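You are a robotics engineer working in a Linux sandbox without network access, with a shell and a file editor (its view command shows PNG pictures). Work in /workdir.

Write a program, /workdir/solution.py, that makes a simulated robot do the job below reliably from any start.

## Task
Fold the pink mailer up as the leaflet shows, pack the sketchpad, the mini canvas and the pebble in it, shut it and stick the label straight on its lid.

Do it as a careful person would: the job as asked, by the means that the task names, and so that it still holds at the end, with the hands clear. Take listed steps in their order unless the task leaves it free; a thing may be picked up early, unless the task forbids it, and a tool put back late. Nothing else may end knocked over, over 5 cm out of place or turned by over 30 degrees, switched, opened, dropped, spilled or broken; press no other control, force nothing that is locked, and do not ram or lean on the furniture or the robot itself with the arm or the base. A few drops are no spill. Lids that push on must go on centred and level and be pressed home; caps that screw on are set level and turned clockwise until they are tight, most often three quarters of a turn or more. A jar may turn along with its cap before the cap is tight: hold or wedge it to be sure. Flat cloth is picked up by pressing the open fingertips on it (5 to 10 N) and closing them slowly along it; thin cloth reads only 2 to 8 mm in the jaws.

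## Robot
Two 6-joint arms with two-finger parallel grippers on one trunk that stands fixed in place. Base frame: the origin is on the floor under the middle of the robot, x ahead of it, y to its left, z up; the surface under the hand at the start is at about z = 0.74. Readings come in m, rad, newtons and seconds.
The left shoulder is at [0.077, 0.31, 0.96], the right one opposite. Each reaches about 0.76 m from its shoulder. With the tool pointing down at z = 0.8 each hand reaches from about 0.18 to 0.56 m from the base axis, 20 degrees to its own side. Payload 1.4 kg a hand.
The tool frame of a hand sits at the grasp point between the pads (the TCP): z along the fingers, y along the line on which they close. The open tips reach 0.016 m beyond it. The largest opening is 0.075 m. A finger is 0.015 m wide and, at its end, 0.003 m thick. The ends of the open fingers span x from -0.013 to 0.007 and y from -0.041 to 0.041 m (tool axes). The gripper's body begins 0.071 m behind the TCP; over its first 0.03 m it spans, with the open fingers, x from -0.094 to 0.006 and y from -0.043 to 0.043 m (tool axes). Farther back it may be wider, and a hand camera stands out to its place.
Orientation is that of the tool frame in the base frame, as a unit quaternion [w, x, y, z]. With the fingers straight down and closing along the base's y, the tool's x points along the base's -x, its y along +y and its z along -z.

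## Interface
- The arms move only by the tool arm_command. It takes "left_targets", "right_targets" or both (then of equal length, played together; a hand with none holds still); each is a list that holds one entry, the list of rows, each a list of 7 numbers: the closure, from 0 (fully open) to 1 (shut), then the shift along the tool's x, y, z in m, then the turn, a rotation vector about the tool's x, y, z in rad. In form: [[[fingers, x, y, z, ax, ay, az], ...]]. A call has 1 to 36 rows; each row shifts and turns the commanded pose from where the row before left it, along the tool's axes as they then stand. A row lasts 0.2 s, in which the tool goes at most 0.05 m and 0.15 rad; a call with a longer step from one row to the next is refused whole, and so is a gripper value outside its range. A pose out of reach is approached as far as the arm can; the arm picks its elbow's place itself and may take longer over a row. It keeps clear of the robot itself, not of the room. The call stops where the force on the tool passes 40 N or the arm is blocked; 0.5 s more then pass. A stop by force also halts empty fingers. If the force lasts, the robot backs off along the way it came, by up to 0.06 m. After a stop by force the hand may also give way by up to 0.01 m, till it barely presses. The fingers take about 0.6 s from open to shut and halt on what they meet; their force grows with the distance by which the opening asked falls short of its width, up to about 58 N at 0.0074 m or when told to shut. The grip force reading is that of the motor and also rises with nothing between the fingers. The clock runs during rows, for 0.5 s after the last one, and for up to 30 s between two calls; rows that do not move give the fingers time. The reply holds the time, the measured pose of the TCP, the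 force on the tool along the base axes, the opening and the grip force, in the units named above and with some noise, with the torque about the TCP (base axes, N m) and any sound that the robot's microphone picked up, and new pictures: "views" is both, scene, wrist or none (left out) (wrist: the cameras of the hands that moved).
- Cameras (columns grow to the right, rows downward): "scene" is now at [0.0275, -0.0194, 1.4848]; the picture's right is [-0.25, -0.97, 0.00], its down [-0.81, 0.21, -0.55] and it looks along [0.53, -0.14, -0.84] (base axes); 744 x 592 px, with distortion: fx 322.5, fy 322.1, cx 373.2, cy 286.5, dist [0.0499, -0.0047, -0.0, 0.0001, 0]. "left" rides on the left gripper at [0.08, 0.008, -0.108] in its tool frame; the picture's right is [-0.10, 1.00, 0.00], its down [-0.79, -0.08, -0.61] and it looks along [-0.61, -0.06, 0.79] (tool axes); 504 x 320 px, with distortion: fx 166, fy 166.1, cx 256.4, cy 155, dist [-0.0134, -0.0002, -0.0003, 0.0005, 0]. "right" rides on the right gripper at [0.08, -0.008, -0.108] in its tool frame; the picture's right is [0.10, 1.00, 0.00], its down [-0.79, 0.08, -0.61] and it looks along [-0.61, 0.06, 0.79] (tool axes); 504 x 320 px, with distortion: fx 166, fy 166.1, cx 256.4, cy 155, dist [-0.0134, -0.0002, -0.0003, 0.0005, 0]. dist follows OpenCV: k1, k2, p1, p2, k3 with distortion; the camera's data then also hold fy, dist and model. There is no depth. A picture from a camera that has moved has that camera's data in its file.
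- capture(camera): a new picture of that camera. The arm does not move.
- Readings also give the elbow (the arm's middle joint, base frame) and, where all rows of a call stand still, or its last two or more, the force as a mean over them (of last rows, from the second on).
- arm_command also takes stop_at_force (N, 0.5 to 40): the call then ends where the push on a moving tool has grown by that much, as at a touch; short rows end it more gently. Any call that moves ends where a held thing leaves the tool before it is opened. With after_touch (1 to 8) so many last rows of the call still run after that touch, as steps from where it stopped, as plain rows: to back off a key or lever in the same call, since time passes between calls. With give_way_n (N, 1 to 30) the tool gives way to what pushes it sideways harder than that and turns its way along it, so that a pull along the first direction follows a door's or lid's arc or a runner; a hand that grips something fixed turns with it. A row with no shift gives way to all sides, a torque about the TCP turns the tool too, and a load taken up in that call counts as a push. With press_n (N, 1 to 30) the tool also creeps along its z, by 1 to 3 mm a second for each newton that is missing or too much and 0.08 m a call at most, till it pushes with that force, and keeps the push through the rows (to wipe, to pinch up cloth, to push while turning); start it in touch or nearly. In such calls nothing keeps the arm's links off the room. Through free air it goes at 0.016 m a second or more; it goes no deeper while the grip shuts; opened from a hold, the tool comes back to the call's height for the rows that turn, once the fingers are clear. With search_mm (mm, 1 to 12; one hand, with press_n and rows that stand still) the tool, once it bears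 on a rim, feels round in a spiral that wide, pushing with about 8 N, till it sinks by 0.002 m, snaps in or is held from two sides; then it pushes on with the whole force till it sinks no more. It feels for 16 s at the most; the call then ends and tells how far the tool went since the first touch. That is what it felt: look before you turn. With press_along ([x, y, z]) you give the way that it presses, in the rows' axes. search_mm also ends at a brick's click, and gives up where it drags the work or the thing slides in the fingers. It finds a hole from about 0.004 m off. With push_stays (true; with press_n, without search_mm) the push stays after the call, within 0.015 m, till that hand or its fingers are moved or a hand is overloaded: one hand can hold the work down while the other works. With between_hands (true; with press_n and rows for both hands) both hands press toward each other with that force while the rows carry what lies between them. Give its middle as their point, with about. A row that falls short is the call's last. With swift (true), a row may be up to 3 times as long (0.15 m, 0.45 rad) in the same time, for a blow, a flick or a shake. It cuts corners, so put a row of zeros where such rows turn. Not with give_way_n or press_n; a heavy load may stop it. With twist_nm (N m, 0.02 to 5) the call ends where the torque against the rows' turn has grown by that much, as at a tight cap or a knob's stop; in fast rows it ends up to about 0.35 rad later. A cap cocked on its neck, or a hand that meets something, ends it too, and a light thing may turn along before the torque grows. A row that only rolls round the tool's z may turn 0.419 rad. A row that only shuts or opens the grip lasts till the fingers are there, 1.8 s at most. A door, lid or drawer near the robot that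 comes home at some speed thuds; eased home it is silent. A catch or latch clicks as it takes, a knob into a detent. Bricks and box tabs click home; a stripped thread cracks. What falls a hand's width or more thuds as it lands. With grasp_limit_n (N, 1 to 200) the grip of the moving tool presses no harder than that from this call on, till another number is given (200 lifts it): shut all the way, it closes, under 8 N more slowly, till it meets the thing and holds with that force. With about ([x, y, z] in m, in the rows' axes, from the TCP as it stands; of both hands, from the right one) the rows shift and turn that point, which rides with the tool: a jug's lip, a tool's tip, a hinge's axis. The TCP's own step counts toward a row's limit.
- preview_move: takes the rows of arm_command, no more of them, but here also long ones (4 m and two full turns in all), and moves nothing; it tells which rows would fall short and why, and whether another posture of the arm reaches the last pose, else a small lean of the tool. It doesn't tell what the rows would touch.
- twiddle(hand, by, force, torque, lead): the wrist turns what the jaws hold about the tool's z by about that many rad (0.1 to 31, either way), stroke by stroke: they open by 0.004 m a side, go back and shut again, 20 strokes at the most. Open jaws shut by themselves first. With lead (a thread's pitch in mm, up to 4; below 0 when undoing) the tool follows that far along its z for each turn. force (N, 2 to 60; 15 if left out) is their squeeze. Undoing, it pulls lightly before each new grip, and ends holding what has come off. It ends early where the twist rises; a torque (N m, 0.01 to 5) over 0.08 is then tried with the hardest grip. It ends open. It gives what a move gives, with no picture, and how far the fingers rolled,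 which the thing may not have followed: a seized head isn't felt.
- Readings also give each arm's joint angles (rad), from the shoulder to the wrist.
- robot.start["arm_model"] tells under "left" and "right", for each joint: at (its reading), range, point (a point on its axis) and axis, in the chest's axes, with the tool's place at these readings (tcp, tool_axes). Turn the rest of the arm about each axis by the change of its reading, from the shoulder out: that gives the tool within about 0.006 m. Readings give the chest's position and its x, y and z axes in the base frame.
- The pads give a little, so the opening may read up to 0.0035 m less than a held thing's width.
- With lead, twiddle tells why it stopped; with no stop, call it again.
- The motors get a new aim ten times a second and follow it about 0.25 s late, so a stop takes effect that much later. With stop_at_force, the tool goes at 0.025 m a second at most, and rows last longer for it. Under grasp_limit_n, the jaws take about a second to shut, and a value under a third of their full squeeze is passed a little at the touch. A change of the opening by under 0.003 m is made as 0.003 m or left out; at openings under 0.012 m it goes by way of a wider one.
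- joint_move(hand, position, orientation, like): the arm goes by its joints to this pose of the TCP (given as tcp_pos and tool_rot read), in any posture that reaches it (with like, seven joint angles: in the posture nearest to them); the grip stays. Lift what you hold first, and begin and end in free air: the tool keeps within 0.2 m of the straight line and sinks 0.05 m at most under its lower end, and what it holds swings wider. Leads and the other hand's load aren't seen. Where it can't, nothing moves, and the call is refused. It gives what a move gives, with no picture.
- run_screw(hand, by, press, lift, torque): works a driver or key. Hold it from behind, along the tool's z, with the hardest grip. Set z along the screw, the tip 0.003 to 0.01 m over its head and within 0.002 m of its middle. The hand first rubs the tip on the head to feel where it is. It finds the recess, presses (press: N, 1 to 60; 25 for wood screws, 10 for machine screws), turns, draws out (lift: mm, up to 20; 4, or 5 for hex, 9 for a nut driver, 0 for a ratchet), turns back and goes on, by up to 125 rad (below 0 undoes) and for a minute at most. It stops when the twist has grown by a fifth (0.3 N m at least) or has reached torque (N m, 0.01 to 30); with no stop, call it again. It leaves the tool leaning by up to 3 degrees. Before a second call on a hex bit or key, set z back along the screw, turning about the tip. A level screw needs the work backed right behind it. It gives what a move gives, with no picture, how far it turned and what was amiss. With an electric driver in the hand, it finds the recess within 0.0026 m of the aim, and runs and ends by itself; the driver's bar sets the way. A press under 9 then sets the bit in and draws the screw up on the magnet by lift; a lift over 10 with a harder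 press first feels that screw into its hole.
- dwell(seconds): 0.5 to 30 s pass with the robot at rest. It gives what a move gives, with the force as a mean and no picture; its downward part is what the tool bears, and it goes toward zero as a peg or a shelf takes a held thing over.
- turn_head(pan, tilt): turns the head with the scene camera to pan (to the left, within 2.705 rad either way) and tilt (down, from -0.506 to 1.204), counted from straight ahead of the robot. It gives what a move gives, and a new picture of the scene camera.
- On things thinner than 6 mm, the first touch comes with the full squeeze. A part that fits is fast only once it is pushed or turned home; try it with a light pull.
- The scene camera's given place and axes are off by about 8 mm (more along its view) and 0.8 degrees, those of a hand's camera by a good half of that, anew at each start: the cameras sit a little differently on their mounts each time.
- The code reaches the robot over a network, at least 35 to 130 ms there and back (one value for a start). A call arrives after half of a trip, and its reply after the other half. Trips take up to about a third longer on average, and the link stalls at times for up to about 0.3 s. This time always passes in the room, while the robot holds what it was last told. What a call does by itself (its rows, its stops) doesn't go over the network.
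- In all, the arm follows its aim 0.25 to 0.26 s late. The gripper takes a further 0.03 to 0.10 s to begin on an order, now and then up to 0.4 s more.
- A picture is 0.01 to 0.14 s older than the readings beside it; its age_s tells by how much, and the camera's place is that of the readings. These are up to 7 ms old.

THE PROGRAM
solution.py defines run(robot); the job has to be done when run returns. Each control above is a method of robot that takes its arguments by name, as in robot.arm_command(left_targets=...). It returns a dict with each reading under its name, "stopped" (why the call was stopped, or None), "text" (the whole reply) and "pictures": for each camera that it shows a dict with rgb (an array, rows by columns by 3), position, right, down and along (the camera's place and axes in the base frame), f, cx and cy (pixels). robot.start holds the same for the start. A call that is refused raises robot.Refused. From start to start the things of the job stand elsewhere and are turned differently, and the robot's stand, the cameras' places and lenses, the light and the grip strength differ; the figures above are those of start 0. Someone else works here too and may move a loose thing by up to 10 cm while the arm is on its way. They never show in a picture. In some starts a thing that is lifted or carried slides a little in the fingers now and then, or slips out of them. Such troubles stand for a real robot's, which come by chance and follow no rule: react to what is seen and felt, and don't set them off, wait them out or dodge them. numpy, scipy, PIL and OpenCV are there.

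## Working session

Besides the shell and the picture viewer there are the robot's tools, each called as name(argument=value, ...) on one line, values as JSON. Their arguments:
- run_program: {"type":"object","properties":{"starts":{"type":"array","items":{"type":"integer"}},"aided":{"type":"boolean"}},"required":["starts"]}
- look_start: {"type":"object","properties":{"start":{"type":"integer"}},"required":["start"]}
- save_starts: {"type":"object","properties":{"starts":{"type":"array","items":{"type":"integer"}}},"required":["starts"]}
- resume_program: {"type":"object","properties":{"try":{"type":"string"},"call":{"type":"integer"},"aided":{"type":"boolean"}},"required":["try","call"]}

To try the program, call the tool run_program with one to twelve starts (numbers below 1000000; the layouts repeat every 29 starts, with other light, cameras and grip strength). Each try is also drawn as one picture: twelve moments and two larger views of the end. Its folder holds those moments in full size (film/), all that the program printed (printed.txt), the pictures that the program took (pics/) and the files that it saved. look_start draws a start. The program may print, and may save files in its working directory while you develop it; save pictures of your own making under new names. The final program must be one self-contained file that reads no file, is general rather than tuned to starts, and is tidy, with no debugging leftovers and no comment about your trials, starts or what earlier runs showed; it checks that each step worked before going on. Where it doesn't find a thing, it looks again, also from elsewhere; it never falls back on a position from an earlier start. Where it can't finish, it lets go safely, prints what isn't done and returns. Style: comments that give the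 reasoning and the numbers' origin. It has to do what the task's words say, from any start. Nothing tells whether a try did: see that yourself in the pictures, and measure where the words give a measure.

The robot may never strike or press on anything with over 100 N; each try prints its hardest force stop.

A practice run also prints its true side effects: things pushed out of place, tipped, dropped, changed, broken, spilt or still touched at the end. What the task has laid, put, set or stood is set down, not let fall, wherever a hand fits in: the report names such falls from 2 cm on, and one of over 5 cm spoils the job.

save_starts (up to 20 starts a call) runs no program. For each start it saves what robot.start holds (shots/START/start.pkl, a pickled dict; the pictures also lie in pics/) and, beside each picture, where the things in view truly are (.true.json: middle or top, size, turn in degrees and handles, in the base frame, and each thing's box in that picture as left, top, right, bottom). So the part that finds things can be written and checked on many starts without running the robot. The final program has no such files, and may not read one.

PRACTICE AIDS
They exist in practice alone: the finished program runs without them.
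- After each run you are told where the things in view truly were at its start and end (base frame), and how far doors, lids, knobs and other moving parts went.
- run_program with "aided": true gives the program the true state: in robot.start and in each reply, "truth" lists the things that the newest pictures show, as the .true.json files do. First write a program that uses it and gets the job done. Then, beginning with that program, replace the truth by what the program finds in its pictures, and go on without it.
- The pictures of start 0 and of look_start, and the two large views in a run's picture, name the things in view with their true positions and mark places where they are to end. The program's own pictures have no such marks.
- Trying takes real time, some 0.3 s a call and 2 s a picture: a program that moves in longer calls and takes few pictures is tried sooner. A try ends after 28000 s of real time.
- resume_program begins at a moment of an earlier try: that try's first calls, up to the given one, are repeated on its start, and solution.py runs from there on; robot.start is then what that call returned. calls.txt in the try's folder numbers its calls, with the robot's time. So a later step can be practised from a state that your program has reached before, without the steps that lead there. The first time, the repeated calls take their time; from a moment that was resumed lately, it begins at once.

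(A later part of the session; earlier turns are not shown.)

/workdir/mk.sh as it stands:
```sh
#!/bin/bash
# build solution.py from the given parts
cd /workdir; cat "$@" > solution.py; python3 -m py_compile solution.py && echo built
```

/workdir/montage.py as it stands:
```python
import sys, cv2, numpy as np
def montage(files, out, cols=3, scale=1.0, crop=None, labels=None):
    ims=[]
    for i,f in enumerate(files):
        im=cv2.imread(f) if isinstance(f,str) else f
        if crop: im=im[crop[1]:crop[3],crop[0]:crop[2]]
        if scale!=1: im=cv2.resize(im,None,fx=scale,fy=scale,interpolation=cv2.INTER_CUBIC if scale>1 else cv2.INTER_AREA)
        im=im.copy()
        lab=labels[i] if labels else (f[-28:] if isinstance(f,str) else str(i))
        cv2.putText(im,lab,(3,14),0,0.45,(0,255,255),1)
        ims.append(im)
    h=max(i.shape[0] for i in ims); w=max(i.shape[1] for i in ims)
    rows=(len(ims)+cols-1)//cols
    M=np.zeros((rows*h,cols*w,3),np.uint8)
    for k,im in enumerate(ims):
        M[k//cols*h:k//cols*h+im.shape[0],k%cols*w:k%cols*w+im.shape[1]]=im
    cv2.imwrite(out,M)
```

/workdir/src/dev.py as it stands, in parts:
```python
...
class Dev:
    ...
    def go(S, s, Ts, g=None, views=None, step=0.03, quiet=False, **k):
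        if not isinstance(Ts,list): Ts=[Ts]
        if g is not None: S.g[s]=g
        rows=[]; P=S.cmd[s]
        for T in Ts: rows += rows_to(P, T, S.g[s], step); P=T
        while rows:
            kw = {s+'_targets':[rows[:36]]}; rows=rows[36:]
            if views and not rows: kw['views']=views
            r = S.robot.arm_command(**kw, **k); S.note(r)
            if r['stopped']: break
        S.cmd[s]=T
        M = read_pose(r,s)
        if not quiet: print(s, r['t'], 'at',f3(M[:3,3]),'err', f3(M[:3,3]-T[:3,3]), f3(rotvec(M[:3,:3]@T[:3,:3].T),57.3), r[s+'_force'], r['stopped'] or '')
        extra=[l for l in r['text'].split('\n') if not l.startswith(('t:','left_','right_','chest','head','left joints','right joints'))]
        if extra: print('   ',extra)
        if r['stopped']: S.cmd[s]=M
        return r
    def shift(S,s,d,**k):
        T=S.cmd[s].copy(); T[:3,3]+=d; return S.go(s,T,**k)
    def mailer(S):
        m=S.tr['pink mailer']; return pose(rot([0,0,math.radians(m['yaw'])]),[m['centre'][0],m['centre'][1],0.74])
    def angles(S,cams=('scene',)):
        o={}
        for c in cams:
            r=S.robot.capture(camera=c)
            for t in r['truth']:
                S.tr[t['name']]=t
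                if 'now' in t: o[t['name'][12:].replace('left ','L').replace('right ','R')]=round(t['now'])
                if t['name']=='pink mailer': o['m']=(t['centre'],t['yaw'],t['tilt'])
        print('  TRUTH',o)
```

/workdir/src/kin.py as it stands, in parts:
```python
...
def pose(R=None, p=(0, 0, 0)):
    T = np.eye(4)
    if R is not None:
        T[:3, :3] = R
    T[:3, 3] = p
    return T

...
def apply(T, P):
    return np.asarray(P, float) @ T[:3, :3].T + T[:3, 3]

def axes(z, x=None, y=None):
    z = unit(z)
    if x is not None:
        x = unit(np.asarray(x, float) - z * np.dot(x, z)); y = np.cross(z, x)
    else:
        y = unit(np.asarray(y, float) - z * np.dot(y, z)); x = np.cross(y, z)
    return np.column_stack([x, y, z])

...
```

run_program(starts=[7], aided=true)

```text
start 7: the program ran to its end; ended at 28 s after 25 calls; force stops 0; side effects: mailer is still touched; picture: runs/003_start7/film.png
truly, at the start (base frame, m): pink mailer middle [0.429, -0.146, 0.741], turned -77.0 degrees; sketchpad middle [0.447, 0.382, 0.754], turned -40.0 degrees; pink mailer inside top [0.433, -0.145, 0.743], turned -77.0 degrees; mini canvas middle [0.537, 0.363, 0.754], turned -124.0 degrees; pebble middle [0.487, 0.3, 0.755], turned 52.0 degrees; label middle [0.614, 0.251, 0.821], turned -128.0 degrees; pink mailer left front ear middle [0.316, -0.053, 0.741], turned to -0.0 degrees (shut 90.0, open 0.0); pink mailer left wall top middle [0.394, 0.01, 0.741], turned to 0.0 degrees (shut 90.0, open 0.0); pink mailer left inner wall middle [0.386, 0.043, 0.741], turned to 0.0 degrees (shut 90.0, open 0.0); pink mailer left outer wall middle [0.401, -0.024, 0.741], turned to -0.0 degrees (shut 90.0, open 0.0); pink mailer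 front wall middle [0.341, -0.166, 0.741], turned to 0.0 degrees (shut 90.0, open 0.0); pink mailer left back ear middle [0.49, -0.013, 0.741], turned to 0.0 degrees (shut 90.0, open 0.0); pink mailer back wall middle [0.518, -0.126, 0.741], turned to -0.0 degrees (shut 90.0, open 0.0); pink mailer right front ear middle [0.368, -0.279, 0.741], turned to -0.0 degrees (shut 90.0, open 0.0); pink mailer left lid wing middle [0.581, -0.003, 0.741], turned to 0.0 degrees (shut 90.0, open 0.0); pink mailer right outer wall middle [0.457, -0.268, 0.741], turned to -0.0 degrees (shut 90.0, open 0.0)
truly, at the end (base frame, m): pink mailer middle [0.431, -0.153, 0.741], turned -76.0 degrees; sketchpad middle [0.447, 0.382, 0.754], turned -40.0 degrees; pink mailer inside top [0.435, -0.152, 0.743], turned -76.0 degrees; mini canvas middle [0.537, 0.363, 0.754], turned -124.0 degrees; pebble middle [0.487, 0.3, 0.755], turned 52.0 degrees; label middle [0.614, 0.251, 0.821], turned -128.0 degrees; pink mailer left inner wall middle [0.385, 0.036, 0.742], turned to -0.0 degrees (shut 90.0, open 0.0); pink mailer left wall top middle [0.393, 0.003, 0.742], turned to -0.0 degrees (shut 90.0, open 0.0); pink mailer right outer wall middle [0.461, -0.274, 0.742], turned to 0.0 degrees (shut 90.0, open 0.0); pink mailer front wall middle [0.343, -0.174, 0.742], turned to 0.0 degrees (shut 90.0, open 0.0); pink mailer back wall middle [0.519, -0.131, 0.741], turned to -0.0 degrees (shut 90.0, open 0.0); pink mailer left outer wall middle [0.401, -0.031, 0.742], turned to 0.0 degrees (shut 90.0, open 0.0); pink mailer right front ear middle [0.372, -0.287, 0.742], turned to 0.0 degrees (shut 90.0, open 0.0); pink mailer right back ear middle [0.545, -0.244, 0.742], turned to 0.0 degrees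 (shut 90.0, open 0.0); pink mailer right wall top middle [0.469, -0.308, 0.742], turned to -0.0 degrees (shut 90.0, open 0.0); pink mailer left back ear middle [0.49, -0.019, 0.742], turned to 0.0 degrees (shut 90.0, open 0.0)
truly, parts that move: pink mailer left front ear turns from 90 (shut) to 0 (open) degrees: -0 at the start, -0 to -0 on the way, 0 at the end; pink mailer left wall top turns from 90 (shut) to 0 (open) degrees: 0 at the start, 0 to 0 on the way, -0 at the end; pink mailer left inner wall turns from 90 (shut) to 0 (open) degrees: 0 at the start, 0 to 0 on the way, -0 at the end; pink mailer left outer wall turns from 90 (shut) to 0 (open) degrees: -0 at the start, -0 to -0 on the way, 0 at the end; pink mailer front wall turns from 90 (shut) to 0 (open) degrees: 0 at the start, 0 to 0 on the way, 0 at the end; pink mailer left back ear turns from 90 (shut) to 0 (open) degrees: 0 at the start, 0 to 0 on the way, 0 at the end; pink mailer back wall turns from 90 (shut) to 0 (open) degrees: -0 at the start, -0 to -0 on the way, -0 at the end; pink mailer right front ear turns from 90 (shut) to 0 (open) degrees: -0 at the start, -0 to -0 on the way, 0 at the end
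 as the tool got"]
right hand would fall short: row 1 (row 1: the arm can't take that pose from this posture; short by 0.661 m and 0.0 rad; no clear posture reaches the last pose from here)
right 6.9 at [438.7 -184.6 757.9] err [0.5 0.3 -0.1] [-0.0 -0.1 0.1] [-0.6, -0.1, -1.1] 
right 7.7 at [438.6 -184.7 757.4] err [0.4 0.2 2.4] [-0.0 -0.1 0.1] [0.9, -0.1, 1.1] 
right 8.5 at [438.6 -184.6 757.3] err [0.4 0.3 5.3] [-0.0 -0.1 0.1] [0.5, -0.8, 0.6] 
right 9.3 at [438.5 -184.6 757.0] err [0.3 0.3 8.0] [-0.0 -0.1 0.1] [-0.8, -0.7, 2.4] 
right 10.1 at [438.8 -184.4 756.8] err [0.6 0.5 10.8] [0.1 -0.1 0.1] [-1.1, -1.5, 4.4] 
left 13.1 at [350.1 200.9 951.2] err [0.1 0.9 1.2] [-0.1 -0.3 -0.1] [-1.3, 1.0, -0.6] 
left 15.1 at [374.2 102.3 792.5] err [2.6 -0.2 2.5] [0.6 -0.9 -0.1] [-0.7, -0.3, 0.9] 
left 18.1 at [375.2 102.3 756.2] err [3.6 -0.2 26.2] [0.3 -0.8 0.0] [-0.1, -0.5, 0.1] stopped in row 12 (left hand): the force on the tool changed by as much as was asked; the commanded pose now lies on the row's line, as far along as the tool got
    ["stopped in row 12 (left hand): the force on the tool changed by as much as was asked; the commanded pose now lies on the row's line, as far along as the tool got"]
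left 18.9 at [375.1 102.1 755.9] err [-0.1 -0.2 1.7] [0.0 0.0 0.0] [-0.6, 0.6, 1.1] 
left 19.9 at [373.9 96.4 756.0] err [-3.1 1.9 1.8] [-0.2 0.5 -0.0] [-0.7, 0.6, 0.5] 
left 20.9 at [374.9 88.2 756.4] err [-3.9 1.5 2.2] [-0.4 0.5 -0.1] [-0.6, 0.2, 0.5] 
left 21.9 at [376.9 81.3 756.1] err [-3.7 2.4 1.9] [-0.4 0.7 0.0] [0.1, 1.0, 0.4] 
left 22.9 at [378.0 76.6 756.3] err [-4.4 5.5 2.1] [-0.2 0.9 0.3] [-1.9, 3.8, 2.4] 
left 23.9 at [378.9 74.9 756.4] err [-5.3 11.6 2.2] [0.8 1.5 0.8] [-3.0, 5.5, 4.1] 
  TRUTH {'m': ([0.43, -0.147, 0.741], -77.0, 0), 'Linner wall': 0, 'Lwall top': 0, 'Router wall': 0, 'front wall': 0, 'back wall': 0, 'Louter wall': 0, 'Rfront ear': 0, 'Rback ear': 0, 'Rwall top': 0, 'Lback ear': 0}
left 25.0 at [379.3 72.8 757.1] err [-5.3 11.4 -3.1] [1.4 1.5 0.7] [-0.7, 3.9, 0.1] 
left 26.0 at [376.2 69.9 757.7] err [-8.9 10.5 -8.5] [1.7 2.0 0.4] [-0.6, 2.0, -0.4] 
left 27.0 at [376.2 65.8 760.4] err [-9.3 8.3 -11.8] [1.7 2.1 0.4] [0.3, 0.8, -0.8] 
left 28.1 at [381.4 60.9 770.1] err [-4.6 5.4 -8.1] [0.8 0.9 0.4] [-0.4, 0.8, -1.0] 
  TRUTH {'m': ([0.431, -0.153, 0.741], -76.0, 0), 'Linner wall': 0, 'Lwall top': 0, 'Router wall': 0, 'front wall': 0, 'back wall': 0, 'Louter wall': 0, 'Rfront ear': 0, 'Rback ear': 0, 'Rwall top': 0, 'Lback ear': 0}
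```

```bash
cd /workdir; cut -c1-260 runs/003_start7/printed.txt | head -8; ls runs/003_start7/pics runs/003_start7/film | grep png | tr '\n' ' '; python3 -c "
from montage import *
import glob
f=sorted(glob.glob('runs/003_start7/pics/*left.png'))
s=sorted(glob.glob('runs/003_start7/pics/*scene.png'))
montage([f[i] for i in (2,5,7,8,10,11)],'m1.png',3,3,(160,70,360,200))
a=cv2.imread('m1.png'); b=cv2.resize(cv2.imread(s[1])[150:400,200:560],None,fx=2.5,fy=2.5);c=cv2.resize(cv2.imread(f[1]),(900,571))
montage([b,c],'m2.png',2); cv2.imwrite('m1.png',np.vstack([a,cv2.imread('m2.png')]))"
```

```text
every row is in reach
right hand would fall short: row 1 (row 1: joint 4 at its end (1 is at the shoulder); short by 0.708 m and 0.0 rad; no clear posture reaches the last pose from here)
right 2.8 at [435.9 -185.1 792.7] err [-2.1 -0.1 2.7] [-0.5 0.3 -0.2] [-0.3, -0.7, 0.8] 
right 6.0 at [438.2 -184.9 758.0] err [0.2 0.1 18.0] [-0.0 0.4 -0.3] [0.0, -0.3, 0.6] stopped in row 13 (right hand): the force on the tool changed by as much as was asked; the commanded pose now lies on the row's line, as far along as the tool got
    ["stopped in row 13 (right hand): the force on the tool changed by as much as was asked; the commanded pose now lies on the row's line, as far along as the tool got"]
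right hand would fall short: row 1 (row 1: the arm can't take that pose from this posture; short by 0.661 m and 0.0 rad; no clear posture reaches the last pose from here)
right 6.9 at [438.7 -184.6 757.9] err [0.5 0.3 -0.1] [-0.0 -0.1 0.1] [-0.6, -0.1, -1.1] 
right 7.7 at [438.6 -184.7 757.4] err [0.4 0.2 2.4] [-0.0 -0.1 0.1] [0.9, -0.1, 1.1] 
00_0s.png 01_6s.png 02_6s.png 03_13s.png 04_18s.png 05_18s.png 06_24s.png 07_24s.png 08_24s.png 09_28s.png 10_28s.png 11_28s.png 000_left.png 000_right.png 000_scene.png 003_right.png 014_left.png 015_left.png 018_left.png 019_left.png 020_left.png 021_left.png 022_left.png 024_scene.png 025_left.png 026_left.png 027_left.png 028_left.png 029_scene.png 
```

View /workdir/m1.png

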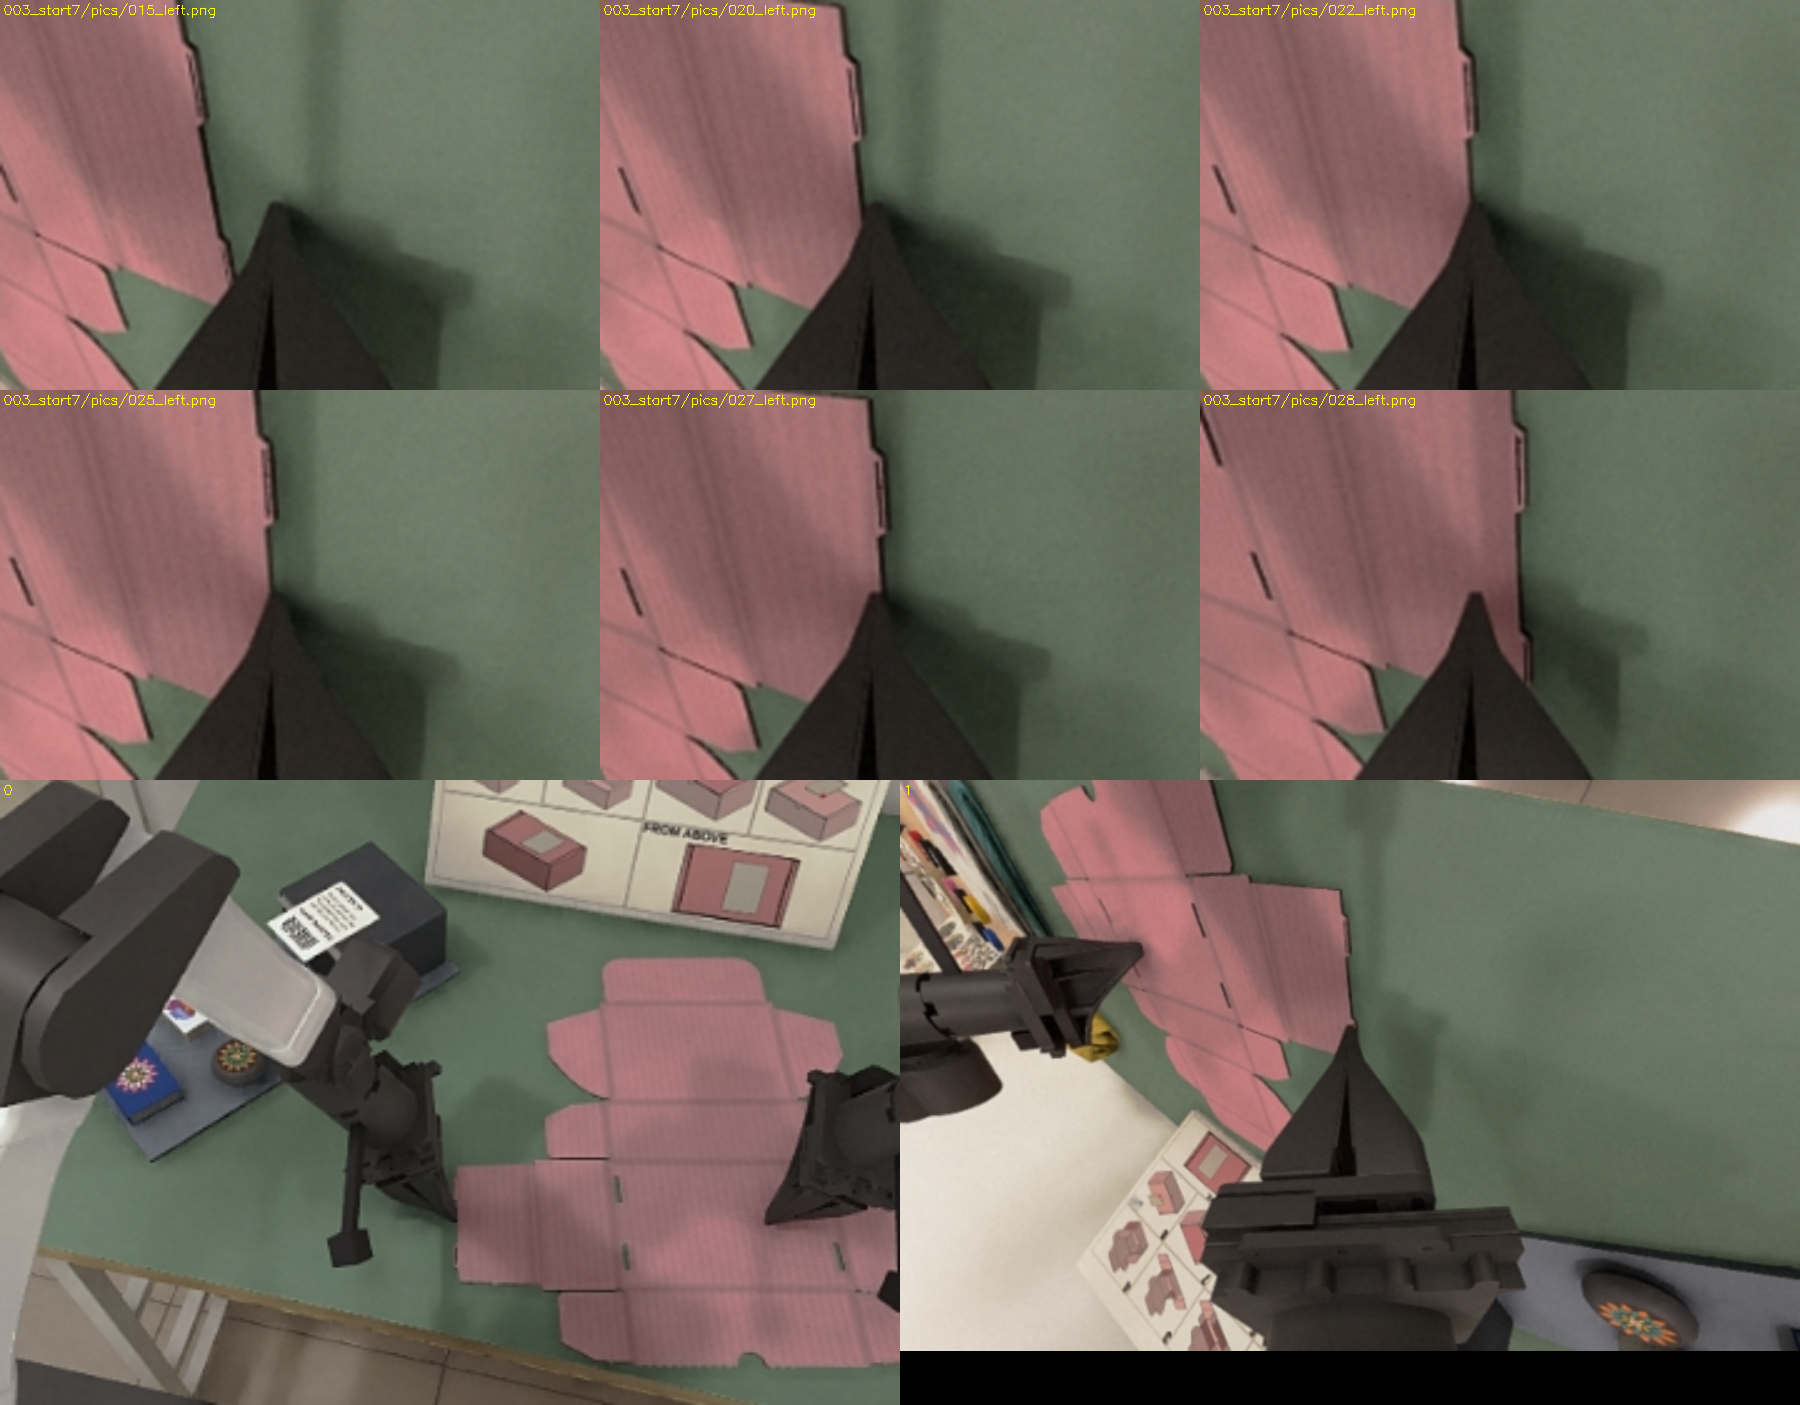

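```bash
cd /workdir; sed -i "s/if not l.startswith(('t:',/if not l.startswith(('stopped','t:',/; s/r\['stopped'\] or '')/(r['stopped'] or '')[:60])/" src/dev.py
cat > exp.py <<'E'
def run(robot):
    S=Dev(robot); M=S.mailer()
    D = axes([0,0,-1], x=[-1,0,0])
    R=M[:3,:3]
    Rh=axes(R@[-0.4,0.2,-1], x=[-1,0,0])
    S.go('right', pose(Rh,apply(M,[0.04,0,0.05])), g=1)
    S.go('right', pose(Rh,apply(M,[0.04,0,0.0])), stop_at_force=4, step=0.004)
    S.shift('right',[0,0,-0.025])
    S.go('left', pose(D,[0.35,0.2,0.95]), g=1)
    for tilt,g in ((12,0),(0,1),(25,0),(12,1),(45,0)):
        print('=== tilt',tilt,'g',g)
        a=math.radians(tilt)
        Rl=axes(R@[math.sin(a),0,-math.cos(a)], x=R@[0,-1,0])
        tip=Rl@[0,0.0375*(1-g),0.016]
        S.go('left', pose(Rl,apply(M,[-0.245,0,0.04])-tip), g=g, quiet=True)
        S.go('left', pose(Rl,apply(M,[-0.245,0,-0.02])-tip), stop_at_force=3, step=0.004)
        S.shift('left',[0,0,-0.002],quiet=True)
        S.shift('left',R@[0.033,0,0],step=0.004, views='wrist')
        P=S.cmd['left']
        S.go('left',[pose(Rl,P[:3,3]+R@[x,0,z]) for x,z in ((0,0.01),(0.002,0.02),(0.006,0.03))],step=0.004, views='wrist')
        S.angles()
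        S.shift('left',R@[-0.06,0,0.0],quiet=True)
        S.angles()
        M=S.mailer()
E
./mk.sh src/kin.py src/dev.py exp.py
```

```text
built
```

run_program(starts=[7], aided=true)

```text
start 7: the program ran to its end; ended at 67 s after 44 calls; force stops 0; side effects: none; picture: runs/004_start7/film.png
truly, at the start (base frame, m): pink mailer middle [0.429, -0.146, 0.741], turned -77.0 degrees; sketchpad middle [0.447, 0.382, 0.754], turned -40.0 degrees; pink mailer inside top [0.433, -0.145, 0.743], turned -77.0 degrees; mini canvas middle [0.537, 0.363, 0.754], turned -124.0 degrees; pebble middle [0.487, 0.3, 0.755], turned 52.0 degrees; label middle [0.614, 0.251, 0.821], turned -128.0 degrees; pink mailer left front ear middle [0.316, -0.053, 0.741], turned to -0.0 degrees (shut 90.0, open 0.0); pink mailer left wall top middle [0.394, 0.01, 0.741], turned to 0.0 degrees (shut 90.0, open 0.0); pink mailer left inner wall middle [0.386, 0.043, 0.741], turned to 0.0 degrees (shut 90.0, open 0.0); pink mailer left outer wall middle [0.401, -0.024, 0.741], turned to -0.0 degrees (shut 90.0, open 0.0); pink mailer front wall middle [0.341, -0.166, 0.741], turned to 0.0 degrees (shut 90.0, open 0.0); pink mailer left back ear middle [0.49, -0.013, 0.741], turned to 0.0 degrees (shut 90.0, open 0.0); pink mailer back wall middle [0.518, -0.126, 0.741], turned to -0.0 degrees (shut 90.0, open 0.0); pink mailer right front ear middle [0.368, -0.279, 0.741], turned to -0.0 degrees (shut 90.0, open 0.0); pink mailer left lid wing middle [0.581, -0.003, 0.741], turned to 0.0 degrees (shut 90.0, open 0.0); pink mailer right outer wall middle [0.457, -0.268, 0.741], turned to -0.0 degrees (shut 90.0, open 0.0)
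truly, at the end (base frame, m): pink mailer middle [0.434, -0.159, 0.742], turned -76.0 degrees; sketchpad middle [0.447, 0.382, 0.754], turned -40.0 degrees; pink mailer inside top [0.438, -0.158, 0.743], turned -76.0 degrees; mini canvas middle [0.537, 0.363, 0.754], turned -124.0 degrees; pebble middle [0.487, 0.3, 0.755], turned 52.0 degrees; label middle [0.614, 0.251, 0.821], turned -128.0 degrees; pink mailer left inner wall middle [0.386, 0.029, 0.742], turned to -0.0 degrees (shut 90.0, open 0.0); pink mailer front wall middle [0.346, -0.181, 0.742], turned to 0.0 degrees (shut 90.0, open 0.0); pink mailer back wall middle [0.521, -0.136, 0.742], turned to -0.0 degrees (shut 90.0, open 0.0); pink mailer right outer wall middle [0.465, -0.28, 0.742], turned to 0.0 degrees (shut 90.0, open 0.0); pink mailer left wall top middle [0.394, -0.004, 0.742], turned to -0.0 degrees (shut 90.0, open 0.0); pink mailer right front ear middle [0.376, -0.294, 0.742], turned to 0.0 degrees (shut 90.0, open 0.0); pink mailer right back ear middle [0.549, -0.249, 0.742], turned to 0.0 degrees (shut 90.0, open 0.0); pink mailer right wall top middle [0.473, -0.314, 0.742], turned to -0.0 degrees (shut 90.0, open 0.0); pink mailer left outer wall middle [0.403, -0.038, 0.742], turned to 0.0 degrees (shut 90.0, open 0.0); pink mailer left front ear middle [0.318, -0.068, 0.742], turned to 0.0 degrees (shut 90.0, open 0.0)
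truly, parts that move: pink mailer left front ear turns from 90 (shut) to 0 (open) degrees: -0 at the start, -0 to -0 on the way, 0 at the end; pink mailer left wall top turns from 90 (shut) to 0 (open) degrees: 0 at the start, 0 to 0 on the way, -0 at the end; pink mailer left inner wall turns from 90 (shut) to 0 (open) degrees: 0 at the start, 0 to 0 on the way, -0 at the end; pink mailer left outer wall turns from 90 (shut) to 0 (open) degrees: -0 at the start, -0 to -0 on the way, 0 at the end; pink mailer front wall turns from 90 (shut) to 0 (open) degrees: 0 at the start, 0 to 0 on the way, 0 at the end; pink mailer left back ear turns from 90 (shut) to 0 (open) degrees: 0 at the start, 0 to 0 on the way, 0 at the end; pink mailer back wall turns from 90 (shut) to 0 (open) degrees: -0 at the start, -0 to -0 on the way, -0 at the end; pink mailer right front ear turns from 90 (shut) to 0 (open) degrees: -0 at the start, -0 to -0 on the way, 0 at the end
ll': 0, 'Router wall': 0, 'front wall': 0, 'back wall': 0, 'Lwall top': 0, 'Rfront ear': 0, 'Rback ear': 0, 'Rwall top': 0, 'Louter wall': 0, 'Rinner wall': 0}
=== tilt 25 g 0
left 37.6 at [384.8 57.1 773.1] err [1.8 -1.1 22.8] [0.2 -0.5 -0.2] [0.7, 0.4, 0.9] stopped in row 13 (left hand): the force on the tool changed
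left 40.8 at [390.5 27.5 773.4] err [-1.7 2.6 2.3] [-0.6 0.1 -0.2] [-0.8, 1.2, -0.1] 
left 43.2 at [388.6 23.4 793.6] err [-5.0 4.3 -7.5] [0.1 1.1 0.0] [0.3, 0.4, -0.4] 
  TRUTH {'m': ([0.433, -0.156, 0.742], -76.0, 0), 'Linner wall': 0, 'Lwall top': 0, 'Louter wall': 0, 'front wall': 0, 'Router wall': 0, 'back wall': 0, 'Lback ear': 0, 'Rfront ear': 0, 'Rback ear': 0, 'Lfront ear': 0, 'Rwall top': 0}
  TRUTH {'m': ([0.433, -0.156, 0.742], -76.0, 0), 'Linner wall': 0, 'front wall': 0, 'Router wall': 0, 'back wall': 0, 'Lwall top': 0, 'Rfront ear': 0, 'Rback ear': 0, 'Rwall top': 0, 'Louter wall': 0, 'Lback ear': 0}
=== tilt 12 g 1
left 48.8 at [373.0 85.2 757.0] err [0.0 0.2 21.3] [-0.8 0.1 0.1] [0.8, -0.9, 0.7] stopped in row 14 (left hand): the force on the tool changed
left 52.0 at [379.3 57.7 757.2] err [-1.1 4.7 2.2] [0.8 0.2 -0.0] [-0.9, 1.4, 1.0] 
left 54.4 at [376.2 50.6 776.4] err [-5.6 3.4 -8.6] [0.9 1.3 -0.1] [0.1, 0.5, -0.6] 
  TRUTH {'m': ([0.433, -0.157, 0.742], -76.0, 0), 'Linner wall': 0, 'Lwall top': 0, 'front wall': 0, 'back wall': 0, 'Router wall': 0, 'Louter wall': 0, 'Rfront ear': 0, 'Rback ear': 0, 'Rwall top': 0, 'Lback ear': 0, 'Lfront ear': 0}
  TRUTH {'m': ([0.433, -0.157, 0.742], -76.0, 0), 'Linner wall': 0, 'front wall': 0, 'back wall': 0, 'Router wall': 0, 'Lwall top': 0, 'Rfront ear': 0, 'Rback ear': 0, 'Rwall top': 0, 'Louter wall': 0, 'Rinner wall': 0}
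=== tilt 45 g 0
left 60.3 at [376.7 65.5 782.4] err [-0.4 -0.4 24.6] [0.7 -0.1 -0.1] [0.1, -0.1, 1.8] stopped in row 12 (left hand): the force on the tool changed
left 63.5 at [381.3 37.4 782.8] err [-2.8 4.1 2.4] [-0.2 0.6 -0.1] [-1.3, 1.7, 1.6] 
left 65.9 at [381.2 30.8 803.2] err [-4.3 3.3 -7.2] [0.2 0.9 -0.1] [-0.8, -0.5, -0.3] 
  TRUTH {'m': ([0.434, -0.159, 0.742], -76.0, 0), 'Linner wall': 0, 'Lwall top': 0, 'front wall': 0, 'Louter wall': 0, 'back wall': 0, 'Router wall': 0, 'Rfront ear': 0, 'Rback ear': 0, 'Rwall top': 0, 'Lback ear': 0}
  TRUTH {'m': ([0.434, -0.159, 0.742], -76.0, 0), 'Linner wall': 0, 'front wall': 0, 'back wall': 0, 'Router wall': 0, 'Lwall top': 0, 'Rfront ear': 0, 'Rback ear': 0, 'Rwall top': 0, 'Louter wall': 0, 'Lfront ear': 0}
```

```bash
cd /workdir; d=$(ls -d runs/* | tail -1); cut -c1-230 $d/printed.txt; python3 -c "
from montage import *
import glob
f=sorted(glob.glob('$d/pics/*left.png'))
montage(f[1:],'m1.png',4,1.5,(110,40,410,220))"
```

```text
right 2.6 at [435.9 -185.0 792.9] err [-2.1 -0.0 2.9] [-0.5 0.0 -0.2] [-0.6, -0.6, 0.7] 
right 5.8 at [441.1 -183.7 757.5] err [3.1 1.3 17.5] [-0.3 -0.6 -0.2] [-0.6, 1.5, 1.0] stopped in row 13 (right hand): the force on the tool change
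right 6.6 at [440.9 -183.3 756.0] err [-0.2 0.4 23.5] [1.2 0.2 -0.1] [-3.6, -1.9, 10.0] 
left 9.6 at [349.1 199.8 950.5] err [-0.9 -0.2 0.5] [-0.1 -0.2 -0.1] [-1.8, 1.0, 0.0] 
=== tilt 12 g 0
left 15.0 at [385.1 60.5 764.1] err [3.7 0.3 20.7] [0.2 -0.8 -0.1] [0.4, -0.5, 0.4] stopped in row 14 (left hand): the force on the tool changed
left 18.2 at [393.7 30.2 764.5] err [1.2 1.9 2.4] [-0.1 -0.4 -0.1] [-0.8, 0.9, 0.3] 
left 20.6 at [391.2 26.8 782.8] err [-2.7 4.3 -9.3] [0.9 0.5 -0.2] [-0.3, 0.8, -1.4] 
  TRUTH {'m': ([0.43, -0.148, 0.742], -77.0, 0), 'Linner wall': 0, 'Lwall top': 0, 'Louter wall': 0, 'Router wall': 0, 'back wall': 0, 'front wall': 0, 'Lback ear': 0, 'Rback ear': 0, 'Rfront ear': 0, 'Rwall top': 0}
  TRUTH {'m': ([0.43, -0.148, 0.742], -77.0, 0), 'Linner wall': 0, 'Router wall': 0, 'Lwall top': 0, 'back wall': 0, 'front wall': 0, 'Rback ear': 0, 'Rfront ear': 0, 'Rwall top': 0, 'Louter wall': 0, 'Lback ear': 0}
=== tilt 0 g 1
left 26.2 at [378.1 89.4 756.0] err [3.2 -1.3 20.0] [-0.8 -0.3 0.1] [0.4, -0.2, -0.5] stopped in row 14 (left hand): the force on the tool changed
left 29.4 at [385.7 60.3 756.2] err [0.2 3.1 2.2] [0.1 -0.2 -0.4] [-0.5, 1.0, -0.6] 
left 31.8 at [384.4 55.0 774.4] err [-2.5 3.6 -9.6] [0.4 1.0 -0.3] [0.0, 0.5, -0.8] 
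  TRUTH {'m': ([0.432, -0.154, 0.741], -77.0, 0), 'Linner wall': 0, 'Lwall top': 0, 'Router wall': 0, 'front wall': 0, 'back wall': 0, 'Louter wall': 0, 'Rfront ear': 0, 'Rback ear': 0, 'Rwall top': 0, 'Lback ear': 0}
  TRUTH {'m': ([0.432, -0.154, 0.741], -77.0, 0), 'Linner wall': 0, 'Router wall': 0, 'front wall': 0, 'back wall': 0, 'Lwall top': 0, 'Rfront ear': 0, 'Rback ear': 0, 'Rwall top': 0, 'Louter wall': 0, 'Rinner wall': 0}
=== tilt 25 g 0
left 37.6 at [384.8 57.1 773.1] err [1.8 -1.1 22.8] [0.2 -0.5 -0.2] [0.7, 0.4, 0.9] stopped in row 13 (left hand): the force on the tool changed
left 40.8 at [390.5 27.5 773.4] err [-1.7 2.6 2.3] [-0.6 0.1 -0.2] [-0.8, 1.2, -0.1] 
left 43.2 at [388.6 23.4 793.6] err [-5.0 4.3 -7.5] [0.1 1.1 0.0] [0.3, 0.4, -0.4] 
  TRUTH {'m': ([0.433, -0.156, 0.742], -76.0, 0), 'Linner wall': 0, 'Lwall top': 0, 'Louter wall': 0, 'front wall': 0, 'Router wall': 0, 'back wall': 0, 'Lback ear': 0, 'Rfront ear': 0, 'Rback ear': 0, 'Lfront ear': 0, 'Rwall top'
  TRUTH {'m': ([0.433, -0.156, 0.742], -76.0, 0), 'Linner wall': 0, 'front wall': 0, 'Router wall': 0, 'back wall': 0, 'Lwall top': 0, 'Rfront ear': 0, 'Rback ear': 0, 'Rwall top': 0, 'Louter wall': 0, 'Lback ear': 0}
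=== tilt 12 g 1
left 48.8 at [373.0 85.2 757.0] err [0.0 0.2 21.3] [-0.8 0.1 0.1] [0.8, -0.9, 0.7] stopped in row 14 (left hand): the force on the tool changed
left 52.0 at [379.3 57.7 757.2] err [-1.1 4.7 2.2] [0.8 0.2 -0.0] [-0.9, 1.4, 1.0] 
left 54.4 at [376.2 50.6 776.4] err [-5.6 3.4 -8.6] [0.9 1.3 -0.1] [0.1, 0.5, -0.6] 
  TRUTH {'m': ([0.433, -0.157, 0.742], -76.0, 0), 'Linner wall': 0, 'Lwall top': 0, 'front wall': 0, 'back wall': 0, 'Router wall': 0, 'Louter wall': 0, 'Rfront ear': 0, 'Rback ear': 0, 'Rwall top': 0, 'Lback ear': 0, 'Lfront ear'
  TRUTH {'m': ([0.433, -0.157, 0.742], -76.0, 0), 'Linner wall': 0, 'front wall': 0, 'back wall': 0, 'Router wall': 0, 'Lwall top': 0, 'Rfront ear': 0, 'Rback ear': 0, 'Rwall top': 0, 'Louter wall': 0, 'Rinner wall': 0}
=== tilt 45 g 0
left 60.3 at [376.7 65.5 782.4] err [-0.4 -0.4 24.6] [0.7 -0.1 -0.1] [0.1, -0.1, 1.8] stopped in row 12 (left hand): the force on the tool changed
left 63.5 at [381.3 37.4 782.8] err [-2.8 4.1 2.4] [-0.2 0.6 -0.1] [-1.3, 1.7, 1.6] 
left 65.9 at [381.2 30.8 803.2] err [-4.3 3.3 -7.2] [0.2 0.9 -0.1] [-0.8, -0.5, -0.3] 
  TRUTH {'m': ([0.434, -0.159, 0.742], -76.0, 0), 'Linner wall': 0, 'Lwall top': 0, 'front wall': 0, 'Louter wall': 0, 'back wall': 0, 'Router wall': 0, 'Rfront ear': 0, 'Rback ear': 0, 'Rwall top': 0, 'Lback ear': 0}
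  TRUTH {'m': ([0.434, -0.159, 0.742], -76.0, 0), 'Linner wall': 0, 'front wall': 0, 'back wall': 0, 'Router wall': 0, 'Lwall top': 0, 'Rfront ear': 0, 'Rback ear': 0, 'Rwall top': 0, 'Louter wall': 0, 'Lfront ear': 0}
```

View /workdir/m1.png

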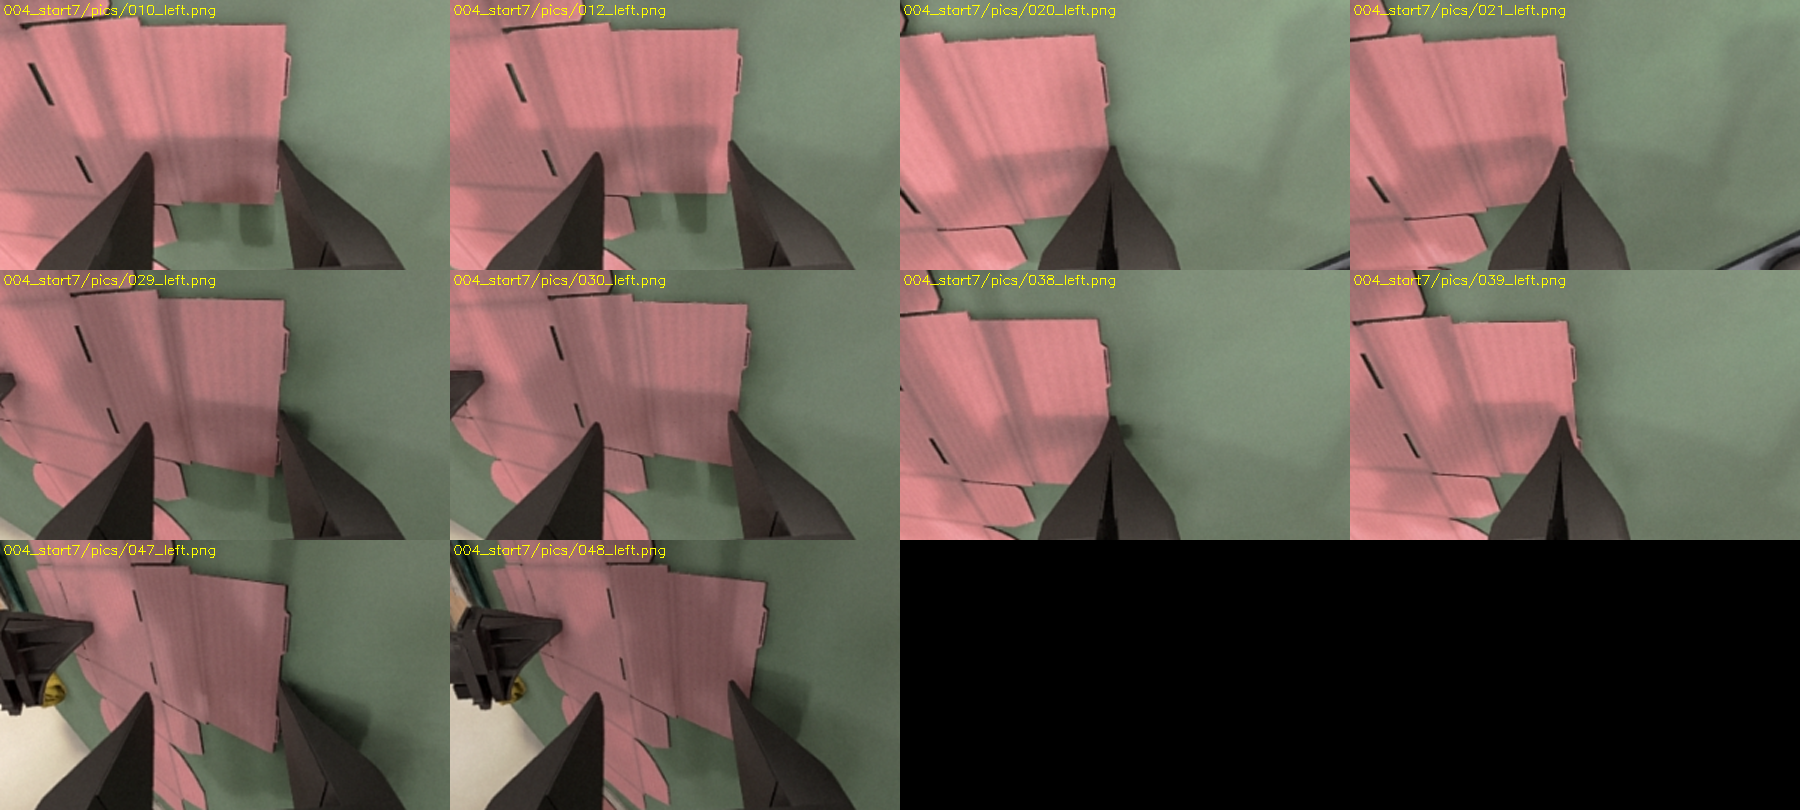

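```bash
cd /workdir; cat >> src/dev.py <<'E'
_LOG=open('log.txt','w')
def print(*a):
    _LOG.write(' '.join(str(x) for x in a)+'\n'); _LOG.flush()
E
sed -i "s/o\[t\['name'\]\[12:\].replace('left ','L').replace('right ','R')\]=round(t\['now'\])/o[''.join(w[0] for w in t['name'][12:].split()).upper()]=round(t['now'])/; s/print('  TRUTH',o)/print('  TRUTH',' '.join('%s=%s'%kv for kv in o.items()))/" src/dev.py
cat > exp.py <<'E'
def run(robot):
    S=Dev(robot); M=S.mailer()
    D = axes([0,0,-1], x=[-1,0,0])
    R=M[:3,:3]
    Rh=axes(R@[-0.4,0.2,-1], x=[-1,0,0])
    S.go('right', pose(Rh,apply(M,[0.04,0,0.05])), g=1,quiet=True)
    S.go('right', pose(Rh,apply(M,[0.04,0,0.0])), stop_at_force=4, step=0.004,quiet=True)
    S.shift('right',R@[-0.01,0,-0.05])
    S.go('left', pose(D,[0.35,0.2,0.95]), g=1,quiet=True)
    for tilt,g in ((12,0),(0,1),(25,0),(45,0)):
        print('=== tilt',tilt,'g',g)
        a=math.radians(tilt)
        Rl=axes(R@[math.sin(a),0,-math.cos(a)], x=R@[0,-1,0])
        tip=Rl@[0,0.0375*(1-g),0.016]
        S.go('left', pose(Rl,apply(M,[-0.245,0,0.04])-tip), g=g, quiet=True)
        S.go('left', pose(Rl,apply(M,[-0.245,0,-0.02])-tip), stop_at_force=3, step=0.004,quiet=True)
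        S.shift('left',[0,0,-0.002],quiet=True)
        S.shift('left',R@[0.048,0,0],step=0.004)
        P=S.cmd['left']
        S.go('left',[pose(Rl,P[:3,3]+R@[x,0,z]) for x,z in ((0,0.01),(0.0,0.02))],step=0.004, views='wrist')
        S.go('left',[pose(Rl,P[:3,3]+R@[x,0,z]) for x,z in ((0.002,0.03),(0.006,0.04))],step=0.004, views='wrist')
        S.angles()
        S.shift('left',R@[-0.06,0,0.0],quiet=True)
        S.angles()
        M=S.mailer()
E
./mk.sh src/kin.py src/dev.py exp.py
```

```text
built
```

run_program(starts=[7], aided=true)

```text
start 7: the program ran to its end; ended at 63 s after 40 calls; force stops 0; side effects: none; picture: runs/005_start7/film.png
truly, at the start (base frame, m): pink mailer middle [0.429, -0.146, 0.741], turned -77.0 degrees; sketchpad middle [0.447, 0.382, 0.754], turned -40.0 degrees; pink mailer inside top [0.433, -0.145, 0.743], turned -77.0 degrees; mini canvas middle [0.537, 0.363, 0.754], turned -124.0 degrees; pebble middle [0.487, 0.3, 0.755], turned 52.0 degrees; label middle [0.614, 0.251, 0.821], turned -128.0 degrees; pink mailer left front ear middle [0.316, -0.053, 0.741], turned to -0.0 degrees (shut 90.0, open 0.0); pink mailer left wall top middle [0.394, 0.01, 0.741], turned to 0.0 degrees (shut 90.0, open 0.0); pink mailer left inner wall middle [0.386, 0.043, 0.741], turned to 0.0 degrees (shut 90.0, open 0.0); pink mailer left outer wall middle [0.401, -0.024, 0.741], turned to -0.0 degrees (shut 90.0, open 0.0); pink mailer front wall middle [0.341, -0.166, 0.741], turned to 0.0 degrees (shut 90.0, open 0.0); pink mailer left back ear middle [0.49, -0.013, 0.741], turned to 0.0 degrees (shut 90.0, open 0.0); pink mailer back wall middle [0.518, -0.126, 0.741], turned to -0.0 degrees (shut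 90.0, open 0.0); pink mailer right front ear middle [0.368, -0.279, 0.741], turned to -0.0 degrees (shut 90.0, open 0.0); pink mailer left lid wing middle [0.581, -0.003, 0.741], turned to 0.0 degrees (shut 90.0, open 0.0); pink mailer right outer wall middle [0.457, -0.268, 0.741], turned to -0.0 degrees (shut 90.0, open 0.0)
truly, at the end (base frame, m): pink mailer middle [0.45, -0.18, 0.742], turned -73.0 degrees; sketchpad middle [0.447, 0.382, 0.754], turned -40.0 degrees; pink mailer inside top [0.454, -0.178, 0.743], turned -73.0 degrees; mini canvas middle [0.537, 0.363, 0.754], turned -124.0 degrees; pebble middle [0.487, 0.3, 0.755], turned 52.0 degrees; label middle [0.614, 0.251, 0.821], turned -128.0 degrees; pink mailer front wall middle [0.363, -0.205, 0.742], turned to 0.2 degrees (shut 90.0, open 0.0); pink mailer left inner wall middle [0.394, 0.007, 0.743], turned to 1.2 degrees (shut 90.0, open 0.0); pink mailer back wall middle [0.537, -0.154, 0.742], turned to -0.0 degrees (shut 90.0, open 0.0); pink mailer left wall top middle [0.404, -0.026, 0.742], turned to 1.0 degrees (shut 90.0, open 0.0); pink mailer left outer wall middle [0.414, -0.06, 0.742], turned to -0.0 degrees (shut 90.0, open 0.0); pink mailer right outer wall middle [0.485, -0.299, 0.742], turned to 0.0 degrees (shut 90.0, open 0.0); pink mailer left front ear middle [0.331, -0.094, 0.742], turned to 0.0 degrees (shut 90.0, open 0.0); pink mailer right front ear middle [0.397, -0.316, 0.742], turned to 0.0 degrees (shut 90.0, open 0.0); pink mailer left back ear middle [0.502, -0.043, 0.742], turned to 0.0 degrees (shut 90.0, open 0.0); pink mailer right back ear middle [0.568, -0.265, 0.742], turned to 0.0 degrees (shut 90.0, open 0.0)
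truly, parts that move: pink mailer left front ear turns from 90 (shut) to 0 (open) degrees: -0 at the start, -0 to -0 on the way, 0 at the end; pink mailer left wall top turns from 90 (shut) to 0 (open) degrees: 0 at the start, 0 to 5 on the way, 1 at the end; pink mailer left inner wall turns from 90 (shut) to 0 (open) degrees: 0 at the start, 0 to 4.5 on the way, 1.2 at the end; pink mailer left outer wall turns from 90 (shut) to 0 (open) degrees: -0 at the start, -0.1 to 7 on the way, -0 at the end; pink mailer front wall turns from 90 (shut) to 0 (open) degrees: 0 at the start, 0 to 0.2 on the way, 0.2 at the end; pink mailer left back ear turns from 90 (shut) to 0 (open) degrees: 0 at the start, 0 to 0 on the way, 0 at the end; pink mailer back wall turns from 90 (shut) to 0 (open) degrees: -0 at the start, -0 to -0 on the way, -0 at the end; pink mailer right front ear turns from 90 (shut) to 0 (open) degrees: -0 at the start, -0 to -0 on the way, 0 at the end
```

```bash
cd /workdir; d=$(ls -d runs/* | tail -1); cut -c1-200 $d/log.txt; python3 -c "
from montage import *
import glob
f=sorted(glob.glob('$d/pics/*left.png'))
montage(f[1:],'m1.png',4,1.2,(110,40,410,220))"
```

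```text
right 6.9 at [445.6 -177.3 754.0] err [7.4 -2.4 46.6] [3.2 0.3 -1.3] [-4.0, -7.2, 22.0] 
=== tilt 12 g 0
left 19.0 at [392.1 33.3 761.6] err [-4.6 19.2 -0.8] [3.1 1.0 -0.2] [-2.8, 3.9, 1.8] 
left 20.8 at [392.0 32.4 768.8] err [-4.7 18.3 -13.6] [3.6 1.1 -0.1] [-1.4, 2.0, -0.7] 
left 22.6 at [392.0 28.0 788.5] err [-6.0 19.7 -13.9] [3.8 1.8 -0.1] [-0.9, 3.7, 0.7] 
  TRUTH m=([0.435, -0.143, 0.741], -76.0, 0) LIW=4 LWT=5 LOW=7 ROW=0 FW=0 BW=0 LBE=0 RBE=0 RFE=0 RWT=0
  TRUTH m=([0.435, -0.143, 0.741], -76.0, 0) LIW=0 LWT=0 ROW=0 BW=0 FW=0 LOW=0 RBE=0 RFE=0 RWT=0 LBE=0
=== tilt 0 g 1
left 32.1 at [385.5 66.5 755.5] err [-4.2 20.0 1.5] [3.3 1.2 -0.2] [-1.3, 3.3, 0.8] 
left 33.9 at [384.4 61.0 764.2] err [-5.3 14.5 -9.8] [2.9 1.2 -0.4] [0.4, 1.4, -0.5] 
left 35.7 at [389.7 46.0 784.3] err [-1.3 5.3 -9.7] [1.1 0.1 -0.4] [1.0, -0.3, -0.6] 
  TRUTH m=([0.437, -0.15, 0.741], -75.0, 0) LIW=1 LWT=1 LOW=1 ROW=0 FW=0 BW=0 RFE=0 RBE=0 LBE=0 RWT=0
  TRUTH m=([0.437, -0.15, 0.741], -75.0, 0) LIW=1 ROW=0 FW=0 BW=0 LWT=1 RFE=0 RBE=0 RWT=0 LOW=1 RIW=0
=== tilt 25 g 0
left 45.4 at [390.3 17.4 773.5] err [-0.2 4.0 2.6] [-0.2 -0.0 0.0] [-0.9, 0.1, 0.4] 
left 47.2 at [387.4 17.3 782.0] err [-3.1 3.9 -8.9] [0.4 0.7 0.0] [0.3, 0.0, 0.2] 
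left 49.0 at [389.0 12.4 800.7] err [-2.8 4.8 -10.2] [0.3 0.7 0.0] [-0.9, 0.7, -1.3] 
  TRUTH m=([0.443, -0.164, 0.742], -75.0, 0) LIW=1 LWT=1 LOW=0 FW=0 BW=0 ROW=0 LBE=0 LFE=0 RFE=0 RBE=0 RWT=0
  TRUTH m=([0.443, -0.164, 0.742], -75.0, 0) LIW=1 FW=0 BW=0 LWT=1 ROW=0 RFE=0 LOW=0 RBE=0 RWT=0 LFE=0
=== tilt 45 g 0
left 58.2 at [393.1 14.5 783.6] err [-2.2 4.2 2.7] [-0.2 0.5 0.1] [-0.6, 0.1, 0.1] 
left 60.0 at [390.7 13.1 793.0] err [-4.6 2.8 -7.9] [0.1 1.2 0.1] [0.8, -0.1, -1.1] 
left 61.8 at [393.0 7.2 813.6] err [-3.6 2.7 -7.3] [-0.1 1.3 0.0] [-0.3, 0.3, -0.4] 
  TRUTH m=([0.45, -0.18, 0.742], -73.0, 0) LIW=1 LWT=1 FW=0 BW=0 LOW=0 ROW=0 LBE=0 LFE=0 RFE=0 RBE=0
  TRUTH m=([0.45, -0.18, 0.742], -73.0, 0) FW=0 LIW=1 BW=0 LWT=1 LOW=0 ROW=0 LFE=0 RFE=0 LBE=0 RBE=0
```

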